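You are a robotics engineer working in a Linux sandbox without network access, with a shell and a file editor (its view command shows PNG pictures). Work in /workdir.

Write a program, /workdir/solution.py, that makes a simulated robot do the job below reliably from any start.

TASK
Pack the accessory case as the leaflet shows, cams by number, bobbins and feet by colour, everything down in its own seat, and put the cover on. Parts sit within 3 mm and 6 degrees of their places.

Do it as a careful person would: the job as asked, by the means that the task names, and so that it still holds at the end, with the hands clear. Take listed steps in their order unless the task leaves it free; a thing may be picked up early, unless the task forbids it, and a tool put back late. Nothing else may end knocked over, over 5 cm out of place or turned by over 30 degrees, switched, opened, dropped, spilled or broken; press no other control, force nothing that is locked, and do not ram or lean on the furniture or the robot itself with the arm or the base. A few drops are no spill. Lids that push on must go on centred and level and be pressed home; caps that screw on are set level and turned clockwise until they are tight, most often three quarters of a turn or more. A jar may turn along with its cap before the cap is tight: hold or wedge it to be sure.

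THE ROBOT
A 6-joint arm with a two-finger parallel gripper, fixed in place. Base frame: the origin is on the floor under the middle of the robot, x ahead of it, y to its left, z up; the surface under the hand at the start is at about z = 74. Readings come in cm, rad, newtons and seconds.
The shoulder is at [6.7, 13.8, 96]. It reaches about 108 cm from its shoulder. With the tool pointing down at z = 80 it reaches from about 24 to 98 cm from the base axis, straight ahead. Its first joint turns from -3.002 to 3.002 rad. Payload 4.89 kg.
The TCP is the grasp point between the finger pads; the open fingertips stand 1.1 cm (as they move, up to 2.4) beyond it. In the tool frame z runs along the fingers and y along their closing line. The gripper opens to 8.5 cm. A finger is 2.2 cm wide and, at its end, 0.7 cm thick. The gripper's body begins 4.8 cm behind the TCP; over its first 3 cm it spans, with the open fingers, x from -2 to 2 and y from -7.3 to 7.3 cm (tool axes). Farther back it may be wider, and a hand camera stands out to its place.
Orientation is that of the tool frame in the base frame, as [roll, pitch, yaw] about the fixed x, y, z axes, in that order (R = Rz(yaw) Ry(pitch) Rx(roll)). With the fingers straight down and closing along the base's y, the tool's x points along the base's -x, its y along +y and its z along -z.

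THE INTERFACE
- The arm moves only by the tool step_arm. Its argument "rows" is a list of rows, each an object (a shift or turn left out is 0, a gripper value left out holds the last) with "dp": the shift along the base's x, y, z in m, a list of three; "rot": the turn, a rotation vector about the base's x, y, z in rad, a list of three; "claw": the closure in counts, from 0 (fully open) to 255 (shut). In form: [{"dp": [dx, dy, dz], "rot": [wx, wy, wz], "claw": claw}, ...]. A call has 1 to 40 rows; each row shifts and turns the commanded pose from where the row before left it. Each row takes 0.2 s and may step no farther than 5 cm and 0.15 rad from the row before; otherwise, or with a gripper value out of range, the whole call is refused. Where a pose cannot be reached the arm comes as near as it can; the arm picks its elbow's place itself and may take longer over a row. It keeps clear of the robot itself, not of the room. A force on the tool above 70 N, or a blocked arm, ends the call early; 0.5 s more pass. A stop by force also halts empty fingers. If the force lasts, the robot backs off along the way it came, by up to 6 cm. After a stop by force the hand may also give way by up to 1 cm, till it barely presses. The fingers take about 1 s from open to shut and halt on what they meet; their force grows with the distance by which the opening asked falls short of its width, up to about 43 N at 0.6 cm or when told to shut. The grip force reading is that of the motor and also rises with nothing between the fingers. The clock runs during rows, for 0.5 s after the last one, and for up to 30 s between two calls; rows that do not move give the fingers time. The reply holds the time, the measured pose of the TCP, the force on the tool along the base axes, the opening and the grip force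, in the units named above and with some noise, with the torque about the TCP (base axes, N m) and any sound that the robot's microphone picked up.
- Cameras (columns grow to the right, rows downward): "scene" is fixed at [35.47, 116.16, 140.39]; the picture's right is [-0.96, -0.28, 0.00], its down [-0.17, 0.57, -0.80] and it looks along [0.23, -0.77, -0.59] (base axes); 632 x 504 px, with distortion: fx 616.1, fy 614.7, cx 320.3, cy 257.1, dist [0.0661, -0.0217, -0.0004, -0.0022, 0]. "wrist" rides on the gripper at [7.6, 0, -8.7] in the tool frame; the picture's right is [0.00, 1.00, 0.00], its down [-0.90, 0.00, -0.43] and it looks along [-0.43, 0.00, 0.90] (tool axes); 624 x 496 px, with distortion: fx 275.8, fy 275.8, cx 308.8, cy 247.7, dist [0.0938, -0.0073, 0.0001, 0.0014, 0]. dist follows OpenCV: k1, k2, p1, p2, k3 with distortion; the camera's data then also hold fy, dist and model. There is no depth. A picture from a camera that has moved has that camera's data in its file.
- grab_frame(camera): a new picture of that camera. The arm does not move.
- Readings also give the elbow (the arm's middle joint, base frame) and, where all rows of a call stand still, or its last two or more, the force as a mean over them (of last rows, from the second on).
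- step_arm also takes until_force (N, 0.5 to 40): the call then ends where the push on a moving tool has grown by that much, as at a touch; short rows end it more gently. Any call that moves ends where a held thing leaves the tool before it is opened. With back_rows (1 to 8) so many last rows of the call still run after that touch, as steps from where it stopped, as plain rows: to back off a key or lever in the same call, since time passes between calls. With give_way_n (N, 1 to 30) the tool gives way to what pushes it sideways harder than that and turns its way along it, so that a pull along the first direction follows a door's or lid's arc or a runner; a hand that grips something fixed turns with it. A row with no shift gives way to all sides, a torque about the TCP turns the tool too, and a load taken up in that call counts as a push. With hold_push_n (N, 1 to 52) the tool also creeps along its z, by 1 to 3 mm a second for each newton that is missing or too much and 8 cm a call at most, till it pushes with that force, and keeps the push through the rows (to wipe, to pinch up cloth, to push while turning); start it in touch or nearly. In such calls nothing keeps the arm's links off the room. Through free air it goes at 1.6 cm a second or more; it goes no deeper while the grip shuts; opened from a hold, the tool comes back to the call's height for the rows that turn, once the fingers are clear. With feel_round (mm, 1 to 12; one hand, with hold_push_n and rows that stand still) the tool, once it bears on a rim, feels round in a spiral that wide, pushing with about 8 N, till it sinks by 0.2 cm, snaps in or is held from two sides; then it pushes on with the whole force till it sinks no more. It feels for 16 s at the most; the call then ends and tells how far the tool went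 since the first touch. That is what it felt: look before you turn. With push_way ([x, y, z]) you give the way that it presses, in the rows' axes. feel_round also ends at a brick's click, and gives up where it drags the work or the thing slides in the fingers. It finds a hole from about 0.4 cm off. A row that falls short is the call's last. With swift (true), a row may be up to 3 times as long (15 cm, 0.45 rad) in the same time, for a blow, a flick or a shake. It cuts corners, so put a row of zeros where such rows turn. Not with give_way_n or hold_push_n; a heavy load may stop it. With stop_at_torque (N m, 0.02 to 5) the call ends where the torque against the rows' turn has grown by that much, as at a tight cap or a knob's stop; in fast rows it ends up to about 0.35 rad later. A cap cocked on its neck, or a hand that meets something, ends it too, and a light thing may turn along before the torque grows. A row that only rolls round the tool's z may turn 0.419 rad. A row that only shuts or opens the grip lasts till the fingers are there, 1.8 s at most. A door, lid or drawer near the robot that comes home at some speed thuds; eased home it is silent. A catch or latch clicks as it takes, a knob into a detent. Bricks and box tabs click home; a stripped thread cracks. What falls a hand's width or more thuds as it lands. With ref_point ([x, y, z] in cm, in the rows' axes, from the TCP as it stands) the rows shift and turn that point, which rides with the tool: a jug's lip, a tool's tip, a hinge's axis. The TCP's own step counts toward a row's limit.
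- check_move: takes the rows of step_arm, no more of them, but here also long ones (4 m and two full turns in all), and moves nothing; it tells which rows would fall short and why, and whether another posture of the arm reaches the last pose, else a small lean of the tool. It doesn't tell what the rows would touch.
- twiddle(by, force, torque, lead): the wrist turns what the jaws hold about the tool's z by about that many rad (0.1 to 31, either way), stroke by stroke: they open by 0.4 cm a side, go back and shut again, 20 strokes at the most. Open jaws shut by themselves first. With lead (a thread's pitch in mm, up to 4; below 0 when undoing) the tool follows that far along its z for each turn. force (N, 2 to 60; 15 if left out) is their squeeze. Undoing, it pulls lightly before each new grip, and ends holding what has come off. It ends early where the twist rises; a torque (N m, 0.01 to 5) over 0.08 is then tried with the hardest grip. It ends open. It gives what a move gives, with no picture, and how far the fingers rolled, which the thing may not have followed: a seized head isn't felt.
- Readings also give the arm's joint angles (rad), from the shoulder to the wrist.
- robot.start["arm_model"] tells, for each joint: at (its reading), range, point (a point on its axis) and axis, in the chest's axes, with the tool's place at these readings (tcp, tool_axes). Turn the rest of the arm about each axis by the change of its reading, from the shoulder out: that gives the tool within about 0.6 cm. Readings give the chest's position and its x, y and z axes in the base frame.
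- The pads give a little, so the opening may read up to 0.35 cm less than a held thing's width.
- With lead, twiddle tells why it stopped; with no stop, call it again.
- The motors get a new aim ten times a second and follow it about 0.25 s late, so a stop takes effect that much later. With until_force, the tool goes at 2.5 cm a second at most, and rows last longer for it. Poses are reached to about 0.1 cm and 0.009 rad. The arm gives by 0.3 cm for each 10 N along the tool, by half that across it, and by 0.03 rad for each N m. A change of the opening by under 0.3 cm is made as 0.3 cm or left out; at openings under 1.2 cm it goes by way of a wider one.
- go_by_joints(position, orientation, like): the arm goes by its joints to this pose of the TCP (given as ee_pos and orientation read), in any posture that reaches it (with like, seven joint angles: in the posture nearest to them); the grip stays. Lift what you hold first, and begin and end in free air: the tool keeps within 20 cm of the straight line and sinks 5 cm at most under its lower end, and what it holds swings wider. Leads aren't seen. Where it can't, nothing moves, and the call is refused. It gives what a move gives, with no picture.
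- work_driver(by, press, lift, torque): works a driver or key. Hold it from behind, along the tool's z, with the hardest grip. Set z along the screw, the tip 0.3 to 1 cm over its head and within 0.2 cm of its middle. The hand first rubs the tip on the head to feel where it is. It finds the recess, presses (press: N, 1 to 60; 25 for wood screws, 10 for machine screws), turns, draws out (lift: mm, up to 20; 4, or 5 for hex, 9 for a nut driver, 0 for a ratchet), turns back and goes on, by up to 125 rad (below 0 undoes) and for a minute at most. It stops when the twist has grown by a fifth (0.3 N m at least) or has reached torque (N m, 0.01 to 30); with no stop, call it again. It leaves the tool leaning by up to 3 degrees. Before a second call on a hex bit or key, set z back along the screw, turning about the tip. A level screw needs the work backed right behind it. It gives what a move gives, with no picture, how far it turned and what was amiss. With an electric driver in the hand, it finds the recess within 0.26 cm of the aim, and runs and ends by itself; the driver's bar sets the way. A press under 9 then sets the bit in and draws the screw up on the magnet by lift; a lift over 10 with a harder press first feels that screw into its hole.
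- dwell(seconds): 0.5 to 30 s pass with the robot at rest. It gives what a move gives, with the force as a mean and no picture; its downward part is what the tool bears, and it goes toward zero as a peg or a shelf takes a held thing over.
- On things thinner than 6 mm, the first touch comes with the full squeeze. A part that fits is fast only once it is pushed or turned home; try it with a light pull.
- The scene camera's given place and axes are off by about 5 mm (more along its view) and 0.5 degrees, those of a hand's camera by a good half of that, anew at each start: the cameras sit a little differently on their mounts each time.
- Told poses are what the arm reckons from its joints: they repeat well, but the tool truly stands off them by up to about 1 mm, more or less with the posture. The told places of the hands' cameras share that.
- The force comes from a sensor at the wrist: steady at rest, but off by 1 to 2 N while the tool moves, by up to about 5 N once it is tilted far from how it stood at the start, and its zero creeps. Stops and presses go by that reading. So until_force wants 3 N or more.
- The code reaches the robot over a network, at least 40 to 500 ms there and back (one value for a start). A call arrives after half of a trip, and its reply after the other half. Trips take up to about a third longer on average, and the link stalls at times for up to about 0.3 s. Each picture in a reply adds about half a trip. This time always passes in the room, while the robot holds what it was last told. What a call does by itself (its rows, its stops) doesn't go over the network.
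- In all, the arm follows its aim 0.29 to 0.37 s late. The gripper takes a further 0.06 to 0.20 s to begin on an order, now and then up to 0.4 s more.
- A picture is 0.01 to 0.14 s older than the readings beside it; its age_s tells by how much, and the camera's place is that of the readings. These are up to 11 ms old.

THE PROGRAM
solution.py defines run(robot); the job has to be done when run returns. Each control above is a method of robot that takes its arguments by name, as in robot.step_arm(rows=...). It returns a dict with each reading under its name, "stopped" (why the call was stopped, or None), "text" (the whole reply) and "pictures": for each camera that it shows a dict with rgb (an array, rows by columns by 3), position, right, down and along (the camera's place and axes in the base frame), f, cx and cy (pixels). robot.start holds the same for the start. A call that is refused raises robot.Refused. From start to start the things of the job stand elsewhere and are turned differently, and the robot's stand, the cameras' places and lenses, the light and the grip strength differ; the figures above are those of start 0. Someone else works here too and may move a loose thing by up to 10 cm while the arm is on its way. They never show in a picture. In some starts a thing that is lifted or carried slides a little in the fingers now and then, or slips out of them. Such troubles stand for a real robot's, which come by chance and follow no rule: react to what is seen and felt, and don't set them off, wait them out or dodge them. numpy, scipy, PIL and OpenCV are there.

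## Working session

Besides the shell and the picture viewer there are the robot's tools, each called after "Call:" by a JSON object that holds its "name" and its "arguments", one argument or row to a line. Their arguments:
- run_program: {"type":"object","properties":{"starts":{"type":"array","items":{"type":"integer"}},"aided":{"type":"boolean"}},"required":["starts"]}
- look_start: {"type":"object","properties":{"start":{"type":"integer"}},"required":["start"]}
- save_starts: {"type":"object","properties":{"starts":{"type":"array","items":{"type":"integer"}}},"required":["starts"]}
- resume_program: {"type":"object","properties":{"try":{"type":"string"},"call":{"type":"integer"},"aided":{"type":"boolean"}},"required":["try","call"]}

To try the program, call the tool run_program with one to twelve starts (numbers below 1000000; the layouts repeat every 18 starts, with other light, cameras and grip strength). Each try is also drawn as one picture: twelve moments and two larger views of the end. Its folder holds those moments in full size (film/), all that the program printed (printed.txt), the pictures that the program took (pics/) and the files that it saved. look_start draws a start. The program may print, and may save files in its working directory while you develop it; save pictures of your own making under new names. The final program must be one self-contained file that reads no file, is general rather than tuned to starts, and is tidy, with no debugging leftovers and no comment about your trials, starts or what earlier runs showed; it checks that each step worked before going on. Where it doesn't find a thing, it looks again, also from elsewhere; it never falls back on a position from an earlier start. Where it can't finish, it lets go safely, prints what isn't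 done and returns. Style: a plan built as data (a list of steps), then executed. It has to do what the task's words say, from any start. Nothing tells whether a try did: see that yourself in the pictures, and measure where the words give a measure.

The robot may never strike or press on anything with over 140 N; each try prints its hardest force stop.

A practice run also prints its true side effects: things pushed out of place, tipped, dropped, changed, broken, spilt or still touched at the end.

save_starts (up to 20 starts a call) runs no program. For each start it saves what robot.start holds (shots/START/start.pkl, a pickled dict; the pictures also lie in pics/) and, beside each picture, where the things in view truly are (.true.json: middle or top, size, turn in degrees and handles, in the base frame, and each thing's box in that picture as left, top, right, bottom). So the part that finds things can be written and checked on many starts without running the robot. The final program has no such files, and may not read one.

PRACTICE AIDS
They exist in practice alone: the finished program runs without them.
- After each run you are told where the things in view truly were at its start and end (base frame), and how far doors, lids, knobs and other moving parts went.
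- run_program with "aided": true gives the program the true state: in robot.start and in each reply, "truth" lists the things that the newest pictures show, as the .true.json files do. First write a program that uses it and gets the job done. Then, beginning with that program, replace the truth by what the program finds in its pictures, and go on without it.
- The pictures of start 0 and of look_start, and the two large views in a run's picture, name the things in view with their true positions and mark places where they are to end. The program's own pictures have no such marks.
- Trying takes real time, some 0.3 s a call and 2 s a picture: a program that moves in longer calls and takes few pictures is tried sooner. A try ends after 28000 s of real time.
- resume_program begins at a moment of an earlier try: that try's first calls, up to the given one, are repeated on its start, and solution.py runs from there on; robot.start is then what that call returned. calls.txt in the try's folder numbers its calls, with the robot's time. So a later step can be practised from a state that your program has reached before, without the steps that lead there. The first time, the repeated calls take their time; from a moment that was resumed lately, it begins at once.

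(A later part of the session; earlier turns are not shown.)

```bash
cd /workdir && wc -l src/* && cat src/p1_geom.py src/p2_models.py
```

```text
  273 src/p1_geom.py
  233 src/p2_models.py
  189 src/p3_vision.py
  115 src/p4_arm.py
  132 src/p5_world.py
  265 src/p6_finder.py
   50 src/p8_packer.py
 1257 total
"""Pack the sewing accessory case as its leaflet shows and put the cover on.

Lengths are in cm and angles in rad; a pose is a 4x4 matrix. Every thing is a small solid model
that is fitted to the edges in the hand camera's pictures. PLAN lists the steps, Packer does them.
"""
import itertools
from collections import Counter
from dataclasses import dataclass, field
from functools import cached_property, lru_cache

import cv2
import numpy as np
from scipy import ndimage
from scipy.spatial import ConvexHull
from scipy.spatial.transform import Rotation

# ------------------------------------------------------------------------------------- geometry

X, Y, Z = np.eye(3)
FIXED = 1e-6


def pose(p=(0, 0, 0), R=None):
    T = np.eye(4)
    T[:3, 3] = p
    if R is not None:
        T[:3, :3] = R
    return T


def turn(rotvec):
    return cv2.Rodrigues(np.asarray(rotvec, float))[0]


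def rotvec(R):
    return Rotation.from_matrix(R[:3, :3]).as_rotvec()


def twist(x):
    return pose(x[:3], turn(x[3:6]))


def inv(T):
    return pose(-T[:3, :3].T @ T[:3, 3], T[:3, :3].T)


def carry(T, points):
    return np.asarray(points, float) @ T[:3, :3].T + T[:3, 3]


def shifted(T, by):
    return pose(by) @ T


def wrap(angle):
    return (angle + np.pi) % (2 * np.pi) - np.pi


def norm(v):
    return np.linalg.norm(v, axis=-1)


def unit(v):
    return v / (norm(v)[..., None] + 1e-12)


def angle_between(a, b):
    return float(np.arccos(np.clip(unit(a) @ unit(b), -1, 1)))


def swing(a, b):
    """The rotation vector of the least turn that brings direction a to direction b."""
    return unit(np.cross(a, b)) * angle_between(a, b)


def heading(T):
    return float(np.arctan2(T[1, 0], T[0, 0]))


def circle(x, y, z, r, n, start=0.0, end=2 * np.pi):
    a = start + (end - start) * (np.arange(n) + 0.5) / n
    return np.c_[x + r * np.cos(a), y + r * np.sin(a), np.full(n, z)]


def corners(xs, ys, zs):
    return np.array(list(itertools.product(xs, ys, zs)), float)


class Convex:
    """A convex solid, given by points that span it."""

    def __init__(self, points, paint=None):
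        hull = ConvexHull(points)
        self.paint, self.area = paint, hull.area
        self.points = hull.points[hull.vertices]
        self.triangles = hull.points[hull.simplices]
        planes = np.unique(hull.equations.round(6), axis=0)
        self.normals, self.offsets = planes[:, :3], planes[:, 3]
        self.middle = self.points.mean(0)
        self.radius = norm(self.points - self.middle).max()

    def distance(self, points):
        """A lower bound of the signed distance."""
        return (points @ self.normals.T + self.offsets).max(-1)

    def hides(self, points, eye, grow):
        ray = eye - points
        along = np.clip(((self.middle - points) * ray).sum(1) / (ray * ray).sum(1), 0, 1)
        hidden = norm(points + along[:, None] * ray - self.middle) < self.radius + abs(grow)
        depth = points[hidden] @ self.normals.T + self.offsets - grow
        rate = ray[hidden] @ self.normals.T
        t = -depth / np.where(abs(rate) < 1e-9, 1e-9, rate)
        enter = np.where(rate <= -1e-9, t, 0).max(1, initial=0)
        leave = np.where(rate > -1e-9, t, 1).min(1, initial=1)
        hidden[hidden] = enter < leave
        return hidden

    def skin(self, step):
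        """Points all over the surface, about a step apart."""
        points = []
        for tri in self.triangles:
            a, b, c = np.roll(tri, -int(norm(tri - np.roll(tri, 1, 0)).argmin()), 0)
            for s in np.linspace(0, 1, int(norm(c - a) / step) + 2):
                end = a + s * (c - a)
                points.append(np.linspace(b, end, int(norm(end - b) / step) + 2))
        points = np.vstack(points)
        keep = np.unique((points / step).round(), axis=0, return_index=True)[1]
        return np.vstack([self.points, points[keep]])


class Shape:
    """A thing's solids, and the edges of it that can show in a picture."""

    def __init__(self, paint=None, step=0.15):
        self.paint, self.step = paint, step
        self.solids, self.cones = [], []
        self.points, self.tangents = np.zeros((0, 3)), np.zeros((0, 3))

    def add_edges(self, points, tangents):
        self.points = np.vstack([self.points, points])
        self.tangents = np.vstack([self.tangents, tangents])

    def samples(self, a, b):
        a, b = np.asarray(a, float), np.asarray(b, float)
        n = max(1, int(norm(b - a) / self.step + 0.137))
        return a + np.outer((np.arange(n) + 0.5) / n, b - a), np.tile(unit(b - a), (n, 1))

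    def line(self, a, b):
        self.add_edges(*self.samples(a, b))

    def outline(self, xy, z):
        for a, b in zip(xy, xy[1:] + xy[:1]):
            self.line((*a, z), (*b, z))

    def ring(self, x, y, z, r, start=0.0, end=2 * np.pi):
        points = circle(x, y, z, r, max(3, int(r * (end - start) / self.step + 0.137)), start, end)
        self.add_edges(points, unit(np.cross(Z, points - (x, y, z))))

    def rounded(self, a, b, r, z):
        """The outline of a rectangle with half sides a and b and round corners."""
        for k, (sx, sy) in enumerate([(1, 1), (-1, 1), (-1, -1), (1, -1)]):
            self.ring(sx * (a - r), sy * (b - r), z, r, k * np.pi / 2, (k + 1) * np.pi / 2)
        for s in (1, -1):
            self.line((r - a, s * b, z), (a - r, s * b, z))
            self.line((s * a, r - b, z), (s * a, b - r, z))

    def solid(self, points, paint=None):
        self.solids.append(Convex(points, paint or self.paint))

    def block(self, xs, ys, zs, paint=None):
        self.solid(corners(xs, ys, zs), paint)

    def box(self, xs, ys, zs, paint=None):
        self.block(xs, ys, zs, paint)
        for a, b in itertools.combinations(corners(xs, ys, zs), 2):
            if np.count_nonzero(a != b) == 1:
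                self.line(a, b)

    def slab(self, a, b, r, zs, paint=None):
        self.solid(np.vstack([circle(*at, r, 12) for at in corners((r - a, a - r), (r - b, b - r), zs)]), paint)

    def cone(self, z0, r0, z1, r1, x=0.0, y=0.0, paint=None, sides=True):
        self.solid(np.vstack([circle(x, y, z0, r0, 16), circle(x, y, z1, r1, 16)]), paint)
        if sides:
            self.cones.append((x, y, z0, r0, z1, r1))

    def edges(self, eye):
        """The points and tangents of the edges that the shape itself does not hide from the eye."""
        found = [(self.points, self.tangents)]
        for x, y, z0, r0, z1, r1 in self.cones:
            dx, dy, dz = eye - (x, y, z0)
            cosine = (r0 - (r0 - r1) / (z1 - z0) * dz) / (np.hypot(dx, dy) + 1e-9)
            if abs(cosine) < 1:
                for a in np.arctan2(dy, dx) + np.arccos(cosine) * np.array([1, -1]):
                    out = np.array([np.cos(a), np.sin(a), 0])
                    found.append(self.samples((x, y, z0) + r0 * out, (x, y, z1) + r1 * out))
        points, tangents = (np.vstack(a) for a in zip(*found))
        seen = ~self.hides(points, eye, -0.012)
        return points[seen], tangents[seen]

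    def hides(self, points, eye, grow):
        hidden = np.zeros(len(points), bool)
        for solid in self.solids:
            hidden |= solid.hides(points, eye, grow)
        return hidden

    def distance(self, points):
        return np.min([solid.distance(points) for solid in self.solids], 0)

    @cached_property
    def vertices(self):
        return np.vstack([solid.points for solid in self.solids])

    @cached_property
    def middle(self):
        return (self.vertices.min(0) + self.vertices.max(0)) / 2

    @cached_property
    def radius(self):
        return float(norm(self.vertices - self.middle).max())

    @cached_property
    def paints(self):
        """Each paint's rough share of the surface."""
        areas = Counter()
        for solid in self.solids:
            areas[solid.paint] += solid.area
        return {paint: area / sum(areas.values()) for paint, area in areas.items()}

    @cached_property
    def skin(self):
        return np.vstack([solid.skin(min(0.8, max(0.25, solid.radius / 8))) for solid in self.solids])


# --------------------------------------------------------------------------------------- the hand

OPEN_GAP = 8.53
PAD_HALF = 1.1
DOWN = np.diag([-1.0, 1.0, -1.0])
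CAMERA = pose((7.63, 0, -8.75), np.array([[0, 1, 0], [-0.9026, 0, -0.4305], [-0.4305, 0, 0.9026]]).T)


def tip_reach(gap):
    """How far the fingertips stand beyond the TCP at this opening."""
    return float(np.sqrt(5.7 ** 2 - ((gap - 1.27) / 2) ** 2)) - 3.32


@lru_cache(maxsize=None)
def _hand(gap, whole):
    hand, inner, tip = Shape(), gap / 2, tip_reach(gap)

    def link(half, outline):
        for side in (1, -1):
            hand.solid([(x, side * y, z) for x in (-half, half) for y, z in outline])

    link(PAD_HALF, [(inner, tip), (inner + 0.75, tip), (inner + 1.45, tip - 3.75), (inner, tip - 3.75)])
    link(1.95, [(inner + 0.1, tip - 3.75), (inner + 1.5, tip - 3.75), (inner + 1.5, tip - 4.9), (2.0, -8.0),
                (0.6, -7.3), (inner + 0.1, tip - 4.6)])
    link(1.35, [(inner + 0.4, tip - 3.5), (inner + 1.5, tip - 3.5), (inner + 3.2, tip - 4.7),
                (6.3 + 0.12 * gap, -6.2 - 0.25 * gap), (3.5, -9.0)])
    hand.block((-2.0, 2.0), (-4.0, 4.0), (-8.5, -6.0))
    hand.cone(-15.0, 4.0, -7.5, 4.0)
    if whole:
        hand.cone(-24.0, 4.6, -15.0, 4.6)
        hand.solid(np.vstack([carry(CAMERA, corners((-2.3, 2.3), (-2.3, 2.3), (-3.8, 0.0))),
                              corners((3.0,), (-1.5, 1.5), (-14.0, -11.0))]))
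    return hand


def hand_shape(gap, whole=True):
    """The gripper in the tool frame; whole, with the wrist and the camera."""
    return _hand(round(float(np.clip(gap, 0, OPEN_GAP)) * 20) / 20, whole)



# ------------------------------------------------------------------------------------- the things

PAINTS = {
    "mat": (84, 115, 88), "wood": (180, 141, 98), "plate": (185, 172, 145), "case": (70, 96, 110),
    "white": (212, 210, 198), "red": (172, 48, 42), "blue": (50, 76, 130), "green": (42, 108, 58),
    "yellow": (205, 165, 38), "black": (30, 29, 28), "pink": (205, 100, 135), "teal": (25, 132, 126),
    "orange": (208, 112, 28), "grey": (100, 100, 98), "brass": (130, 100, 36), "brown": (85, 52, 26),
    "oil": (190, 172, 98), "purple": (88, 52, 118), "tan": (130, 108, 72),
}


@dataclass
class Grip:
    """The pads press about the point; an axis of None closes any way across the thing's own z."""
    point: tuple
    axis: np.ndarray
    width: float
    depth: float


@dataclass(eq=False)
class Kind:
    """A thing to be packed.

    seat: its pose in the tray's frame. entry: how far above the seat it may first touch.
    downs: the directions in its own frame that can point down at rest, the better ones first.
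    flip: an axis about which half a turn leaves it the same. spins: any turn about its own z does.
    stand: the height of the stand on which it may wait. numeral: where its number is printed.
    """
    name: str
    shape: Shape
    seat: np.ndarray
    entry: float
    grips: list
    downs: list
    flip: np.ndarray = None
    spins: bool = False
    stand: float = 0.0
    numeral: tuple = None

    @property
    def round(self):
        return self.grips[0].axis is None

    def twins(self, T):
        """The poses that cannot be told from T."""
        return [T] + ([] if self.flip is None else [T @ pose(self.shape.middle, turn(self.flip * np.pi)) @ pose(-self.shape.middle)])

    def difference(self, T, other):
        """How far apart two poses are, and by what angle; a round thing's spin does not count."""
        angle = min(angle_between(twin[:3, 2], other[:3, 2]) if self.round else norm(rotvec(inv(twin) @ other))
                    for twin in self.twins(T))
        return norm(carry(T, self.shape.middle) - carry(other, self.shape.middle)), angle

    def rests(self, downs):
        """Its poses on the plane z = 0 with these directions down and its middle over the origin."""
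        for down in downs:
            R = turn(swing(np.array(down, float), -Z))
            yield pose(-R @ self.shape.middle * (1, 1, 0) - Z * (self.shape.vertices @ R[2]).min(), R)


def cam(paint, lobes):
    shape = Shape(paint)
    shape.cone(0, 1.5, 0.8, 1.5, sides=False)
    rim = [(r * np.cos(a), r * np.sin(a)) for k in range(lobes)
           for r, a in zip((1.65, 1.65, 1.52, 1.52), (k + np.array([-0.12, 0.12, 0.3, 0.7])) * 2 * np.pi / lobes)]
    shape.solid([(x, y, z) for x, y in rim if np.hypot(x, y) > 1.6 for z in (0.08, 0.72)])
    for z in (0, 0.8):
        shape.ring(0, 0, z, 0.45)
        shape.outline(rim, 0.4 + 0.825 * (z - 0.4))
    return shape


def spool(radius, core, height, hole, paint, flanges):
    shape = Shape(paint)
    shape.cone(0.15, core, height - 0.15, core)
    for z in (0, height - 0.15):
        shape.cone(z, radius, z + 0.15, radius, paint=flanges, sides=False)
        shape.ring(0, 0, z + 0.075, radius + 0.01)
    for z in (0, height):
        shape.ring(0, 0, z, hole)
    return shape


def foot(paint, opening, roller=False):
    shape = Shape(paint)
    shape.block((-0.8, 0.8), (-1.54, 0.44), (0, 0.25))
    shape.block((-0.455, 0.455), (0.44, 1.54), (0, 0.25))
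    shape.box((-0.45, 0.45), (0.6, 1.4), (0.25, 2.4))
    half = [(0.8, -1.54), (0.8, 0.44), (0.455, 0.44), (0.455, 1.54)]
    for z in (0, 0.25):
        shape.outline(half + [(-x, y) for x, y in half[::-1]], z)
        shape.outline([tuple(corner[:2]) for corner in corners(*opening, (0,))[[0, 1, 3, 2]]], z)
    for y in (0.87, 1.13):
        shape.line((-0.45, y, 2.4), (0.45, y, 2.4))
    if roller:
        shape.solid([(x, y - 0.75, z + 0.3) for x in (-0.5, 0.5) for y, z, _ in circle(0, 0, 0, 0.3, 8)], "black")
    return shape


def brush():
    shape = Shape("red")
    shape.box((-3.0, 1.25), (-0.5, 0.5), (0.03, 1.37))
    shape.box((1.25, 1.79), (-0.8, 0.8), (0, 1.4), "grey")
    shape.box((1.79, 3.0), (-0.78, 0.78), (0.02, 1.38), "black")
    return shape


def turned(*pieces):
    """A round thing made of pieces (z0, r0, z1, r1, paint)."""
    shape = Shape()
    for z0, r0, z1, r1, paint in pieces:
        shape.cone(z0, r0, z1, r1, paint=paint)
    for z, r in sorted({end for piece in pieces for end in (piece[0:2], piece[2:4])}):
        shape.ring(0, 0, z, r)
    return shape


def cover():
    shape = Shape("case", 0.4)
    shape.slab(11, 7, 1.05, (0, 6.6))
    shape.rounded(11, 7, 1.05, 0)
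    for grow in (0, 0.2):
        shape.rounded(9.65 + grow, 5.63 + grow, 0.66 + grow, 6.6)
    shape.box((-4.7, 4.7), (-0.65, 0.65), (8.3, 9.6), "black")
    for x in (-3.9, 3.9):
        shape.cone(6.6, 0.4, 8.3, 0.4, x, 0, "black", sides=False)
    return shape


CAMS = [("white", 9), ("red", 6), ("blue", 12), ("green", 8), ("yellow", 18)]
BOBBINS = ["black", "pink", "teal", "orange"]
FEET = [("grey", ((-0.45, 0.45), (-1.0, -0.55)), False), ("brass", ((-0.55, 0.55), (-1.2, -0.3)), True),
        ("white", ((-0.15, 0.15), (-1.54, -0.5)), False)]
UPRIGHT, LYING = (0, 0, -1), (0, 1, 0)
FOOT_DOWNS = [UPRIGHT, (0, 2.15, 0.14), (2.15, 0, 0.35), (-2.15, 0, 0.35), (0, -2.15, 2.14)]

KINDS = {kind.name: kind for kind in [
    *[Kind(f"cam {k + 1}", cam(paint, lobes), pose((4.1 * k - 8.2, 4.2, 0)), 1.2,
           [Grip((0, 0, 0.4), None, 3.3, 0.25)], [UPRIGHT, LYING], stand=0.6, numeral=(0, -0.95, 0.8))
      for k, (paint, lobes) in enumerate(CAMS)],
    *[Kind(f"{paint} bobbin", spool(1.05, 0.9, 1.1, 0.3, paint, paint), pose((3.1 * k - 8.6, -0.1, 0)), 1.3,
           [Grip((0, 0, 0.55), None, 2.1, 0.4)], [UPRIGHT, LYING], X, True, 0.5) for k, paint in enumerate(BOBBINS)],
    *[Kind(f"{paint} foot", foot(paint, opening, roller), pose((3.3 * k - 8.6, -4.25, 0)), 0.45,
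           [Grip((0, 1.0, 1.8), X, 0.9, 0.8), Grip((0, 1.0, 1.8), Y, 0.8, 0.3)], FOOT_DOWNS)
      for k, (paint, opening, roller) in enumerate(FEET)],
    Kind("brush", brush(), pose((6.6, -4.2, 0)), 0.45,
         [Grip((-0.15, 0, 1.0), Y, 1.0, 0.35), Grip((0, 0, 0.7), X, 6.0, 0.45)],
         [UPRIGHT, (-0.07, 1, 0), (-0.07, -1, 0)], X),
    Kind("reel", spool(1.5, 1.425, 4.2, 0.43, "brown", "white"), pose((4.4, -0.1, 0)), 3.4,
         [Grip((0, 0, 3.0), None, 3.0, 0.8)], [UPRIGHT, LYING], X, True),
    Kind("needle tube", turned((0, 0.7, 3.6, 0.7, "tan"), (3.6, 0.74, 4.66, 0.74, "purple"),
                               (4.66, 0.74, 5.0, 0.49, "purple")), pose((1.3, -4.2, 0)), 1.2,
         [Grip((0, 0, 3.7), None, 1.45, 1.0)], [UPRIGHT, LYING], spins=True),
    Kind("oiler", turned((0, 1.2, 3.0, 1.2, "oil"), (3.0, 1.2, 3.6, 0.5, "oil"), (3.6, 0.54, 4.2, 0.54, "red"),
                         (4.2, 0.25, 5.2, 0.12, "red")), pose((8.5, -0.1, 0)), 1.2,
         [Grip((0, 0, 2.3), None, 2.4, 0.7)], [UPRIGHT, LYING], spins=True),
    Kind("cover", cover(), pose((0, 0, -0.8)), 6.0, [Grip((0, 0, 8.95), Y, 1.3, 1.0)], [UPRIGHT], Z),
]}


def tray():
    """The case's base. Its frame lies on the plate's top; x runs to the right and y to the back."""
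    shape = Shape("plate", 0.3)
    shape.slab(11, 7, 1.0, (-1.6, -0.8), "case")
    shape.slab(10.63, 6.63, 0.73, (-0.8, 0))
    shape.rounded(10.63, 6.63, 0.73, 0)
    for z in (-1.6, -0.8):
        shape.rounded(11, 7, 1.0, z)

    def post(name, radius, height, tip, top):
        x, y = KINDS[name].seat[:2, 3]
        shape.cone(0, radius, height, radius, x, y)
        shape.cone(height, radius, top, tip, x, y, sides=False)
        shape.ring(x, y, 0, radius)
        shape.ring(x, y, top, tip)

    def cup(name, outer, inner):
        x, y = KINDS[name].seat[:2, 3]
        shape.cone(0, outer, 1.2, outer, x, y)
        for z, r in ((0, outer), (1.2, outer), (1.2, inner)):
            shape.ring(x, y, z, r)

    for k in range(len(CAMS)):
        post(f"cam {k + 1}", 0.4, 0.9, 0.26, 1.2)
    for paint in BOBBINS:
        post(f"{paint} bobbin", 0.25, 1.1, 0.15, 1.3)
        x, y = KINDS[f"{paint} bobbin"].seat[:2, 3]
        shape.cone(0, 1.3, 0.01, 1.3, x, y, paint, sides=False)
        shape.ring(x, y, 0, 1.3)
    post("reel", 0.33, 3.1, 0.2, 3.4)
    cup("oiler", 1.57, 1.39)
    cup("needle tube", 1.07, 0.89)
    for paint, _, _ in FEET:
        x = KINDS[f"{paint} foot"].seat[0, 3]
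        shape.box((x - 1.14, x + 1.14), (-6.13, -2.36), (0, 0.45))
        shape.block((x - 0.85, x + 0.85), (-5.85, -2.65), (0, 0.451), paint)
        half = [(0.9, -5.9), (0.9, -3.7), (0.555, -3.7), (0.555, -2.6)]
        shape.outline([(x + a, b) for a, b in half] + [(x - a, b) for a, b in half[::-1]], 0.45)
    for wall, z in ((0, 0.45), (0.2, 0.45), (0.2, 0)):
        half = [(3.5 - wall, 0.62), (7.68 - wall, 0.62), (7.68 - wall, 0.92), (9.7 + wall, 0.92)]
        shape.outline([(a, b + wall - 4.2) for a, b in half] + [(a, -b - wall - 4.2) for a, b in half[::-1]], z)
    shape.block((3.3, 7.48), (-5.02, -3.38), (0, 0.45))
    shape.block((7.48, 9.9), (-5.32, -3.08), (0, 0.45))
    return shape


def board():
    """The green work board. Its frame lies on its top; x runs to the back."""
    shape = Shape("mat", 1.0)
    shape.box((-15.45, 15.45), (-39.95, 39.95), (-BOARD_HEIGHT, 0))
    shape.outline([(15.15, 39.65), (-15.15, 39.65), (-15.15, -39.65), (15.15, -39.65)], 0)
    return shape


def basket():
    shape = Shape()
    shape.slab(11, 12.6, 1.9, (0, 10.1))
    return shape


def leaflet():
    shape = Shape()
    shape.solid([(x, y, z) for x, z in ((0, 0), (15.5, 27), (19, 0)) for y in (-22, 22)])
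    return shape


BOARD_HEIGHT, TRAY_HEIGHT = 1.2, 1.6
TRAY, BOARD = tray(), board()
FURNITURE = {"leaflet": (leaflet(), (15.7, 1)), "left basket": (basket(), (-5.5, 53)),
             "right basket": (basket(), (-5.5, -53))}
```

```bash
cd /workdir && cat src/p3_vision.py src/p4_arm.py
```

```text
# --------------------------------------------------------------------------------------- pictures

class View:
    """One picture. A picture of the hand camera also holds the tool's pose and the fingers' opening."""

    def __init__(self, picture):
        self.rgb = cv2.GaussianBlur(np.asarray(picture["rgb"], np.float32), (0, 0), 0.6)
        self.focal = np.array([picture["f"], picture.get("fy", picture["f"])], float)
        self.centre = np.array([picture["cx"], picture["cy"]], float)
        self.dist = np.array(picture.get("dist", np.zeros(5)), float)
        axes = np.c_[picture["right"], picture["down"], picture["along"]]
        self.camera = pose(picture["position"], turn(rotvec(axes)))
        self.tool, self.gap = None, OPEN_GAP
        self.tones = self.unusual = None
        self.free = (None, None)

    def attach(self, tool, gap, mount):
        self.tool, self.gap, self.camera = tool, gap, tool @ mount

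    def lens(self, points):
        """Pixels of points that are given in the camera's frame."""
        depth = np.maximum(points[..., 2], 0.5)
        x, y = np.clip(points[..., 0] / depth, -2, 2), np.clip(points[..., 1] / depth, -2, 2)
        k1, k2, p1, p2, k3 = self.dist
        r2 = x * x + y * y
        gain = 1 + r2 * (k1 + r2 * (k2 + r2 * k3))
        return np.stack([x * gain + 2 * p1 * x * y + p2 * (r2 + 2 * x * x),
                         y * gain + 2 * p2 * x * y + p1 * (r2 + 2 * y * y)], -1) * self.focal + self.centre

    def pixels(self, points):
        return self.lens(carry(inv(self.camera), points))

    def ray(self, uv):
        matrix = np.array([[self.focal[0], 0, self.centre[0]], [0, self.focal[1], self.centre[1]], [0, 0, 1]])
        x, y = cv2.undistortPoints(np.array([[uv]], float), matrix, self.dist)[0, 0]
        return unit(self.camera[:3, :3] @ (x, y, 1))

    def shade(self, image, points, value):
        """Paint what the convex hull of some points covers in the picture."""
        points = carry(inv(self.camera), points)
        points = points[points[:, 2] > 1]
        if len(points) > 2:
            fill(image, self.lens(points), value)

    def area(self, T, a, b, zs):
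        """Which pixels show a flat box with the half sides a and b."""
        mask = np.zeros(self.rgb.shape[:2], np.uint8)
        for x, y, _ in corners(np.arange(-2, 2) * a / 2, np.arange(-4, 4) * b / 4, (0,)):
            self.shade(mask, carry(T, corners((x, x + a / 2), (y, y + b / 4), zs)), 1)
        return mask > 0

    def inside(self, uv, border=4):
        return ((uv > border) & (uv < np.array(self.rgb.shape[1::-1]) - 1 - border)).all(-1)

    def sample(self, uv, image=None):
        uv = np.asarray(uv, np.float32)
        image = self.rgb if image is None else image
        if not uv.size:
            return np.zeros(uv.shape[:-1] + image.shape[2:], np.float32)
        grid = uv.reshape(len(uv), -1, 2)
        out = cv2.remap(image, grid, None, cv2.INTER_LINEAR, borderMode=cv2.BORDER_REPLICATE)
        return out.reshape(uv.shape[:-1] + image.shape[2:])

    def sees(self, points, others=()):
        """Which points lie in the picture, not hidden by the hand or by the (shape, pose) pairs given."""
        seen = self.inside(self.pixels(points))
        screens = [(shape, T, 0.08) for shape, T in others]
        if self.tool is not None:
            screens.append((hand_shape(self.gap, False), self.tool, 0.06))
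        for shape, T, grow in screens:
            back = inv(T)
            seen[seen] = ~shape.hides(carry(back, points[seen]), carry(back, self.camera[:3, 3]), grow)
        return seen

    def edges(self, shape, T, others=()):
        """A shape's visible edge points in its own frame, with their pixels and normals in the picture."""
        points, tangents = shape.edges(carry(inv(T), self.camera[:3, 3]))
        seen = self.sees(carry(T, points), others)
        points, tangents = points[seen], tangents[seen]
        uv = self.pixels(carry(T, points))
        along = self.pixels(carry(T, points + 0.05 * tangents)) - uv
        long = norm(along) > 0.3 * np.median(norm(along)) if len(along) else np.zeros(0, bool)
        return points[long], uv[long], unit(along[long])[:, ::-1] * (1, -1)

    def nearest_edges(self, uv, normals, reach):
        """How far along each normal the likeliest edge lies (px), and how clear it is (0 to 1)."""
        steps = np.arange(-np.ceil(reach) - 1.5, np.ceil(reach) + 1.6, 0.5)
        line = uv[:, None] + steps[:, None] * normals[:, None]
        side = (normals[:, ::-1] * (1, -1))[:, None]
        profile = sum(self.sample(line + s * side) for s in (-1, 0, 1)) / 3
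        slope = norm(profile[:, 2:] - profile[:, :-2]) / (norm(profile).mean(1, keepdims=True) + 30)
        before, here, after = slope[:, :-2], slope[:, 1:-1], slope[:, 2:]
        steps = steps[2:-2]
        clear = np.where((here >= before) & (here > after), here ** 2 / (here ** 2 + 0.035 ** 2), 0)
        best = (clear * here ** 0.3 * np.exp(-(steps / reach) ** 2)).argmax(1)
        before, here, after, clear = (a[np.arange(len(best)), best] for a in (before, here, after, clear))
        peak = np.clip(0.25 * (before - after) / np.minimum(before - 2 * here + after, -1e-9), -0.25, 0.25)
        return steps[best] + peak, clear


@dataclass
class Sighting:
    """A shape in a view; place(x) gives the camera's pose and the shape's for the unknowns x."""
    view: View
    shape: Shape
    place: callable
    others: list = ()


def fit_edges(sightings, spread, reaches, x=None):
    """Find the unknowns, each about zero with the spread given, that lay the shapes on the pictures' edges.

    Returns them, the share of the edge points that found an edge, and the number of those points.
    """
    spread = np.asarray(spread, float)
    x = np.zeros(len(spread)) if x is None else np.array(x, float)
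    share, count = 0.0, 0
    for reach in reaches:
        slopes, misses, weights = [], [], []
        for s in sightings:
            camera, T = s.place(x)
            here = inv(camera) @ T
            points, uv, normals = s.view.edges(s.shape, s.view.camera @ here, s.others)
            miss, clear = s.view.nearest_edges(uv, normals, reach)
            slope = np.zeros((len(uv), len(x)))
            for i, step in enumerate(np.eye(len(x)) * 1e-4):
                camera, T = s.place(x + step)
                there = inv(camera) @ T
                if not np.array_equal(here, there):
                    slope[:, i] = ((s.view.lens(carry(there, points)) - uv) * normals).sum(1) / 1e-4
            slopes.append(slope)
            misses.append(miss)
            weights.append(clear)
        slope, miss, clear = np.vstack(slopes), np.concatenate(misses), np.concatenate(weights)
        step = np.zeros(len(x))
        for _ in range(5):
            weight = 0.5 * clear / (1 + ((miss - slope @ step) / (0.4 * reach)) ** 2) ** 2
            step = np.linalg.solve(slope.T * weight @ slope + np.diag(spread ** -2),
                                   slope.T * weight @ miss - x / spread ** 2)
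        x = x + step
        count = len(miss)
        share = float((clear * np.exp(-((miss - slope @ step) / 1.3) ** 2)).sum() / max(count, 1))
    return x, share, count


def tones(rgb):
    """Two hues and a brightness, which a colour cast or a shadow only shifts."""
    r, g, b = np.moveaxis(np.log(np.asarray(rgb, np.float32) + 12), -1, 0)
    return np.stack([r - g, b - g, 0.2 * (r + g + b)], -1)


def fill(image, outline, value):
    """Paint the convex hull of some pixels."""
    hull = cv2.convexHull((np.clip(outline, -4000, 4000) * 16).round().astype(np.int32))
    cv2.fillConvexPoly(image, hull, value, cv2.LINE_8, 4)


def find_from_above(views, shape, height, top, ground, middle, cell, headings, others=()):
    """Match a big thing's look from above against the pictures; height is its frame's, top its face's in that frame.

    Returns how well the best place fits (up to 1), and the pose there.
    """
    steps = np.arange(-75, 75, cell)
    grid = np.stack(np.broadcast_arrays(middle[0] + steps, middle[1] + steps[:, None], height + top), -1)
    total, count = np.zeros(grid.shape, np.float32), np.zeros(grid.shape[:2], np.float32)
    for view in views:
        seen = view.sees(grid.reshape(-1, 3), others).reshape(count.shape)
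        weight = seen * norm(grid - view.camera[:3, 3]) ** -6 * 1e12
        total += weight[..., None] * tones(view.sample(view.pixels(grid)))
        count += weight
    known = count > 0
    if not known.any():
        return 0.0, None
    plan = np.where(known[..., None], total / (count[..., None] + 1e-9), 0).astype(np.float32)
    plan[~known] = plan[known].mean(0)
    plan += np.random.default_rng(0).normal(0, 0.03, plan.shape).astype(np.float32)
    best = (0.0, None)
    for yaw in headings:
        T = pose(R=turn(Z * yaw))
        half = np.ceil((abs(carry(T, shape.vertices)).max(0)[:2] + 2) / cell).astype(int)
        look = np.zeros((*(2 * half[::-1] + 1), 3), np.float32) + tones(PAINTS[ground])
        for solid in sorted(shape.solids, key=lambda solid: solid.points[:, 2].max()):
            fill(look, carry(T, solid.points)[:, :2] / cell + half, tones(PAINTS[solid.paint]).tolist())
        fit = cv2.matchTemplate(plan, cv2.GaussianBlur(look, (0, 0), 1), cv2.TM_CCOEFF_NORMED)
        _, score, _, corner = cv2.minMaxLoc(fit)
        if score > best[0]:
            best = (score, shifted(T, grid[corner[1] + half[1], corner[0] + half[0]] - Z * top))
    return best


# ---------------------------------------------------------------------------------------- the arm

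class Trouble(Exception):
    """A step did not go as it should."""


class Arm:
    """The arm's kinematics and its moves. aim is the commanded pose, tool the one that was read."""

    def __init__(self, robot):
        self.robot = robot
        self.reading = robot.start
        model = robot.start["arm_model"]
        self.moving = [k for k, axis in enumerate(model["axis"]) if norm(np.array(axis)) > 0.5]
        self.zero, self.limits, points, axes = (np.array(model[key], float)[self.moving]
                                                for key in ("at", "range", "point", "axis"))
        chest = pose(robot.start["chest position"], np.array(robot.start["chest axes"]).T)
        self.points, self.axes = carry(chest, points), unit(axes @ chest[:3, :3].T)
        self.tool_at_zero = chest @ pose(model["tcp"], turn(rotvec(np.array(model["tool_axes"]).T)))
        self.aim = self.tool

    @property
    def tool(self):
        return pose(self.reading["ee_pos"], Rotation.from_euler("xyz", self.reading["orientation"]).as_matrix())

    @property
    def gap(self):
        return self.reading["finger_gap"]

    @property
    def joints(self):
        return np.array(self.reading["joint angles"], float)[self.moving]

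    def forward(self, joints):
        """The tool's pose, and a point and the axis of each joint."""
        T, points, axes = np.eye(4), [], []
        for point, axis, angle in zip(self.points, self.axes, joints - self.zero):
            points.append(T[:3, :3] @ point + T[:3, 3])
            axes.append(T[:3, :3] @ axis)
            R = turn(axis * angle)
            T = T @ pose(point - R @ point, R)
        return T @ self.tool_at_zero, np.array(points), np.array(axes)

    def solve(self, goal, near=None):
        """The joint angles for a pose, in the posture near those given; None if they are out of range."""
        joints = np.array(self.zero if near is None else near)
        if near is None:
            bearings = [np.arctan2(*(T[:2, 3] - self.points[0, :2])[::-1]) for T in (goal, self.tool_at_zero)]
            joints[0] += wrap(bearings[0] - bearings[1])
            turned_by = rotvec(self.forward(joints)[0][:3, :3].T @ goal[:3, :3])[2]
            joints[-1] += turned_by * np.sign(self.axes[-1] @ self.tool_at_zero[:3, 2])
        for _ in range(20):
            T, points, axes = self.forward(joints)
            miss = np.r_[(goal[:3, 3] - T[:3, 3]) / 30, cv2.Rodrigues(goal[:3, :3] @ T[:3, :3].T)[0][:, 0]]
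            if norm(miss) < 1e-3:
                if near is None:
                    joints[-1] = wrap(joints[-1])
                margin = np.minimum(joints - self.limits[:, 0], self.limits[:, 1] - joints)
                bent = joints[2] > 0.2 and abs(np.sin(joints[4])) > 0.3
                return joints if bent and margin.min() > 0.04 else None
            J = np.vstack([np.cross(axes, T[:3, 3] - points).T / 30, axes.T])
            step = np.linalg.solve(J.T @ J + 1e-4 * np.eye(len(joints)), J.T @ miss)
            joints = joints + step / max(1, abs(step).max() / 0.4)
        return None

    def call(self, rows, **guards):
        self.reading = self.robot.step_arm(rows=rows, **guards)
        return self.reading["stopped"]

    def follow(self, poses, **guards):
        """Go through the poses, one a row. Returns why the arm stopped early, or None."""
        for first in range(0, len(poses), 40):
            rows = []
            for T in poses[first:first + 40]:
                rows.append({"dp": ((T[:3, 3] - self.aim[:3, 3]) / 100).tolist(),
                             "rot": rotvec(T[:3, :3] @ self.aim[:3, :3].T).tolist()})
                self.aim = T
            stopped = self.call(rows, **guards)
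            if stopped or norm(self.tool[:3, 3] - self.aim[:3, 3]) > 0.6:
                self.aim = self.tool
                return stopped or "the arm fell short"
        return None

    def line(self, goal, stride):
        """The poses on the straight way to the goal."""
        shift, spin = goal[:3, 3] - self.aim[:3, 3], rotvec(goal[:3, :3] @ self.aim[:3, :3].T)
        n = int(max(norm(shift) / stride, norm(spin) / 0.12)) + 1
        return [pose(self.aim[:3, 3] + shift * k / n, turn(spin * k / n) @ self.aim[:3, :3]) for k in range(1, n + 1)]

    def go(self, poses):
        stopped = self.follow(poses + poses[-1:])
        if stopped:
            raise Trouble(stopped)

    def move(self, goal, stride=1.5):
        self.go(self.line(goal, stride))

    def feel(self, goal, force, stride=0.15):
        """Go slowly toward the goal. Returns whether something stopped the tool."""
        return self.follow(self.line(goal, stride), until_force=force) is not None

    def settle(self, goal, within=0.05, tries=4):
        """Go to the goal, and nudge the tool till the readings put it over that place."""
        self.move(goal, 0.6)
        for _ in range(tries):
            miss = (goal[:3, 3] - self.tool[:3, 3]) * (1, 1, 0)
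            if abs(miss).max() < within:
                break
            there = shifted(self.aim, 0.7 * miss)
            self.go([shifted(there, Z * 0.4), there])

    def fingers(self, gap):
        self.call([{"claw": int(round(255 * np.clip(1 - gap / OPEN_GAP, 0, 1)))}])
```

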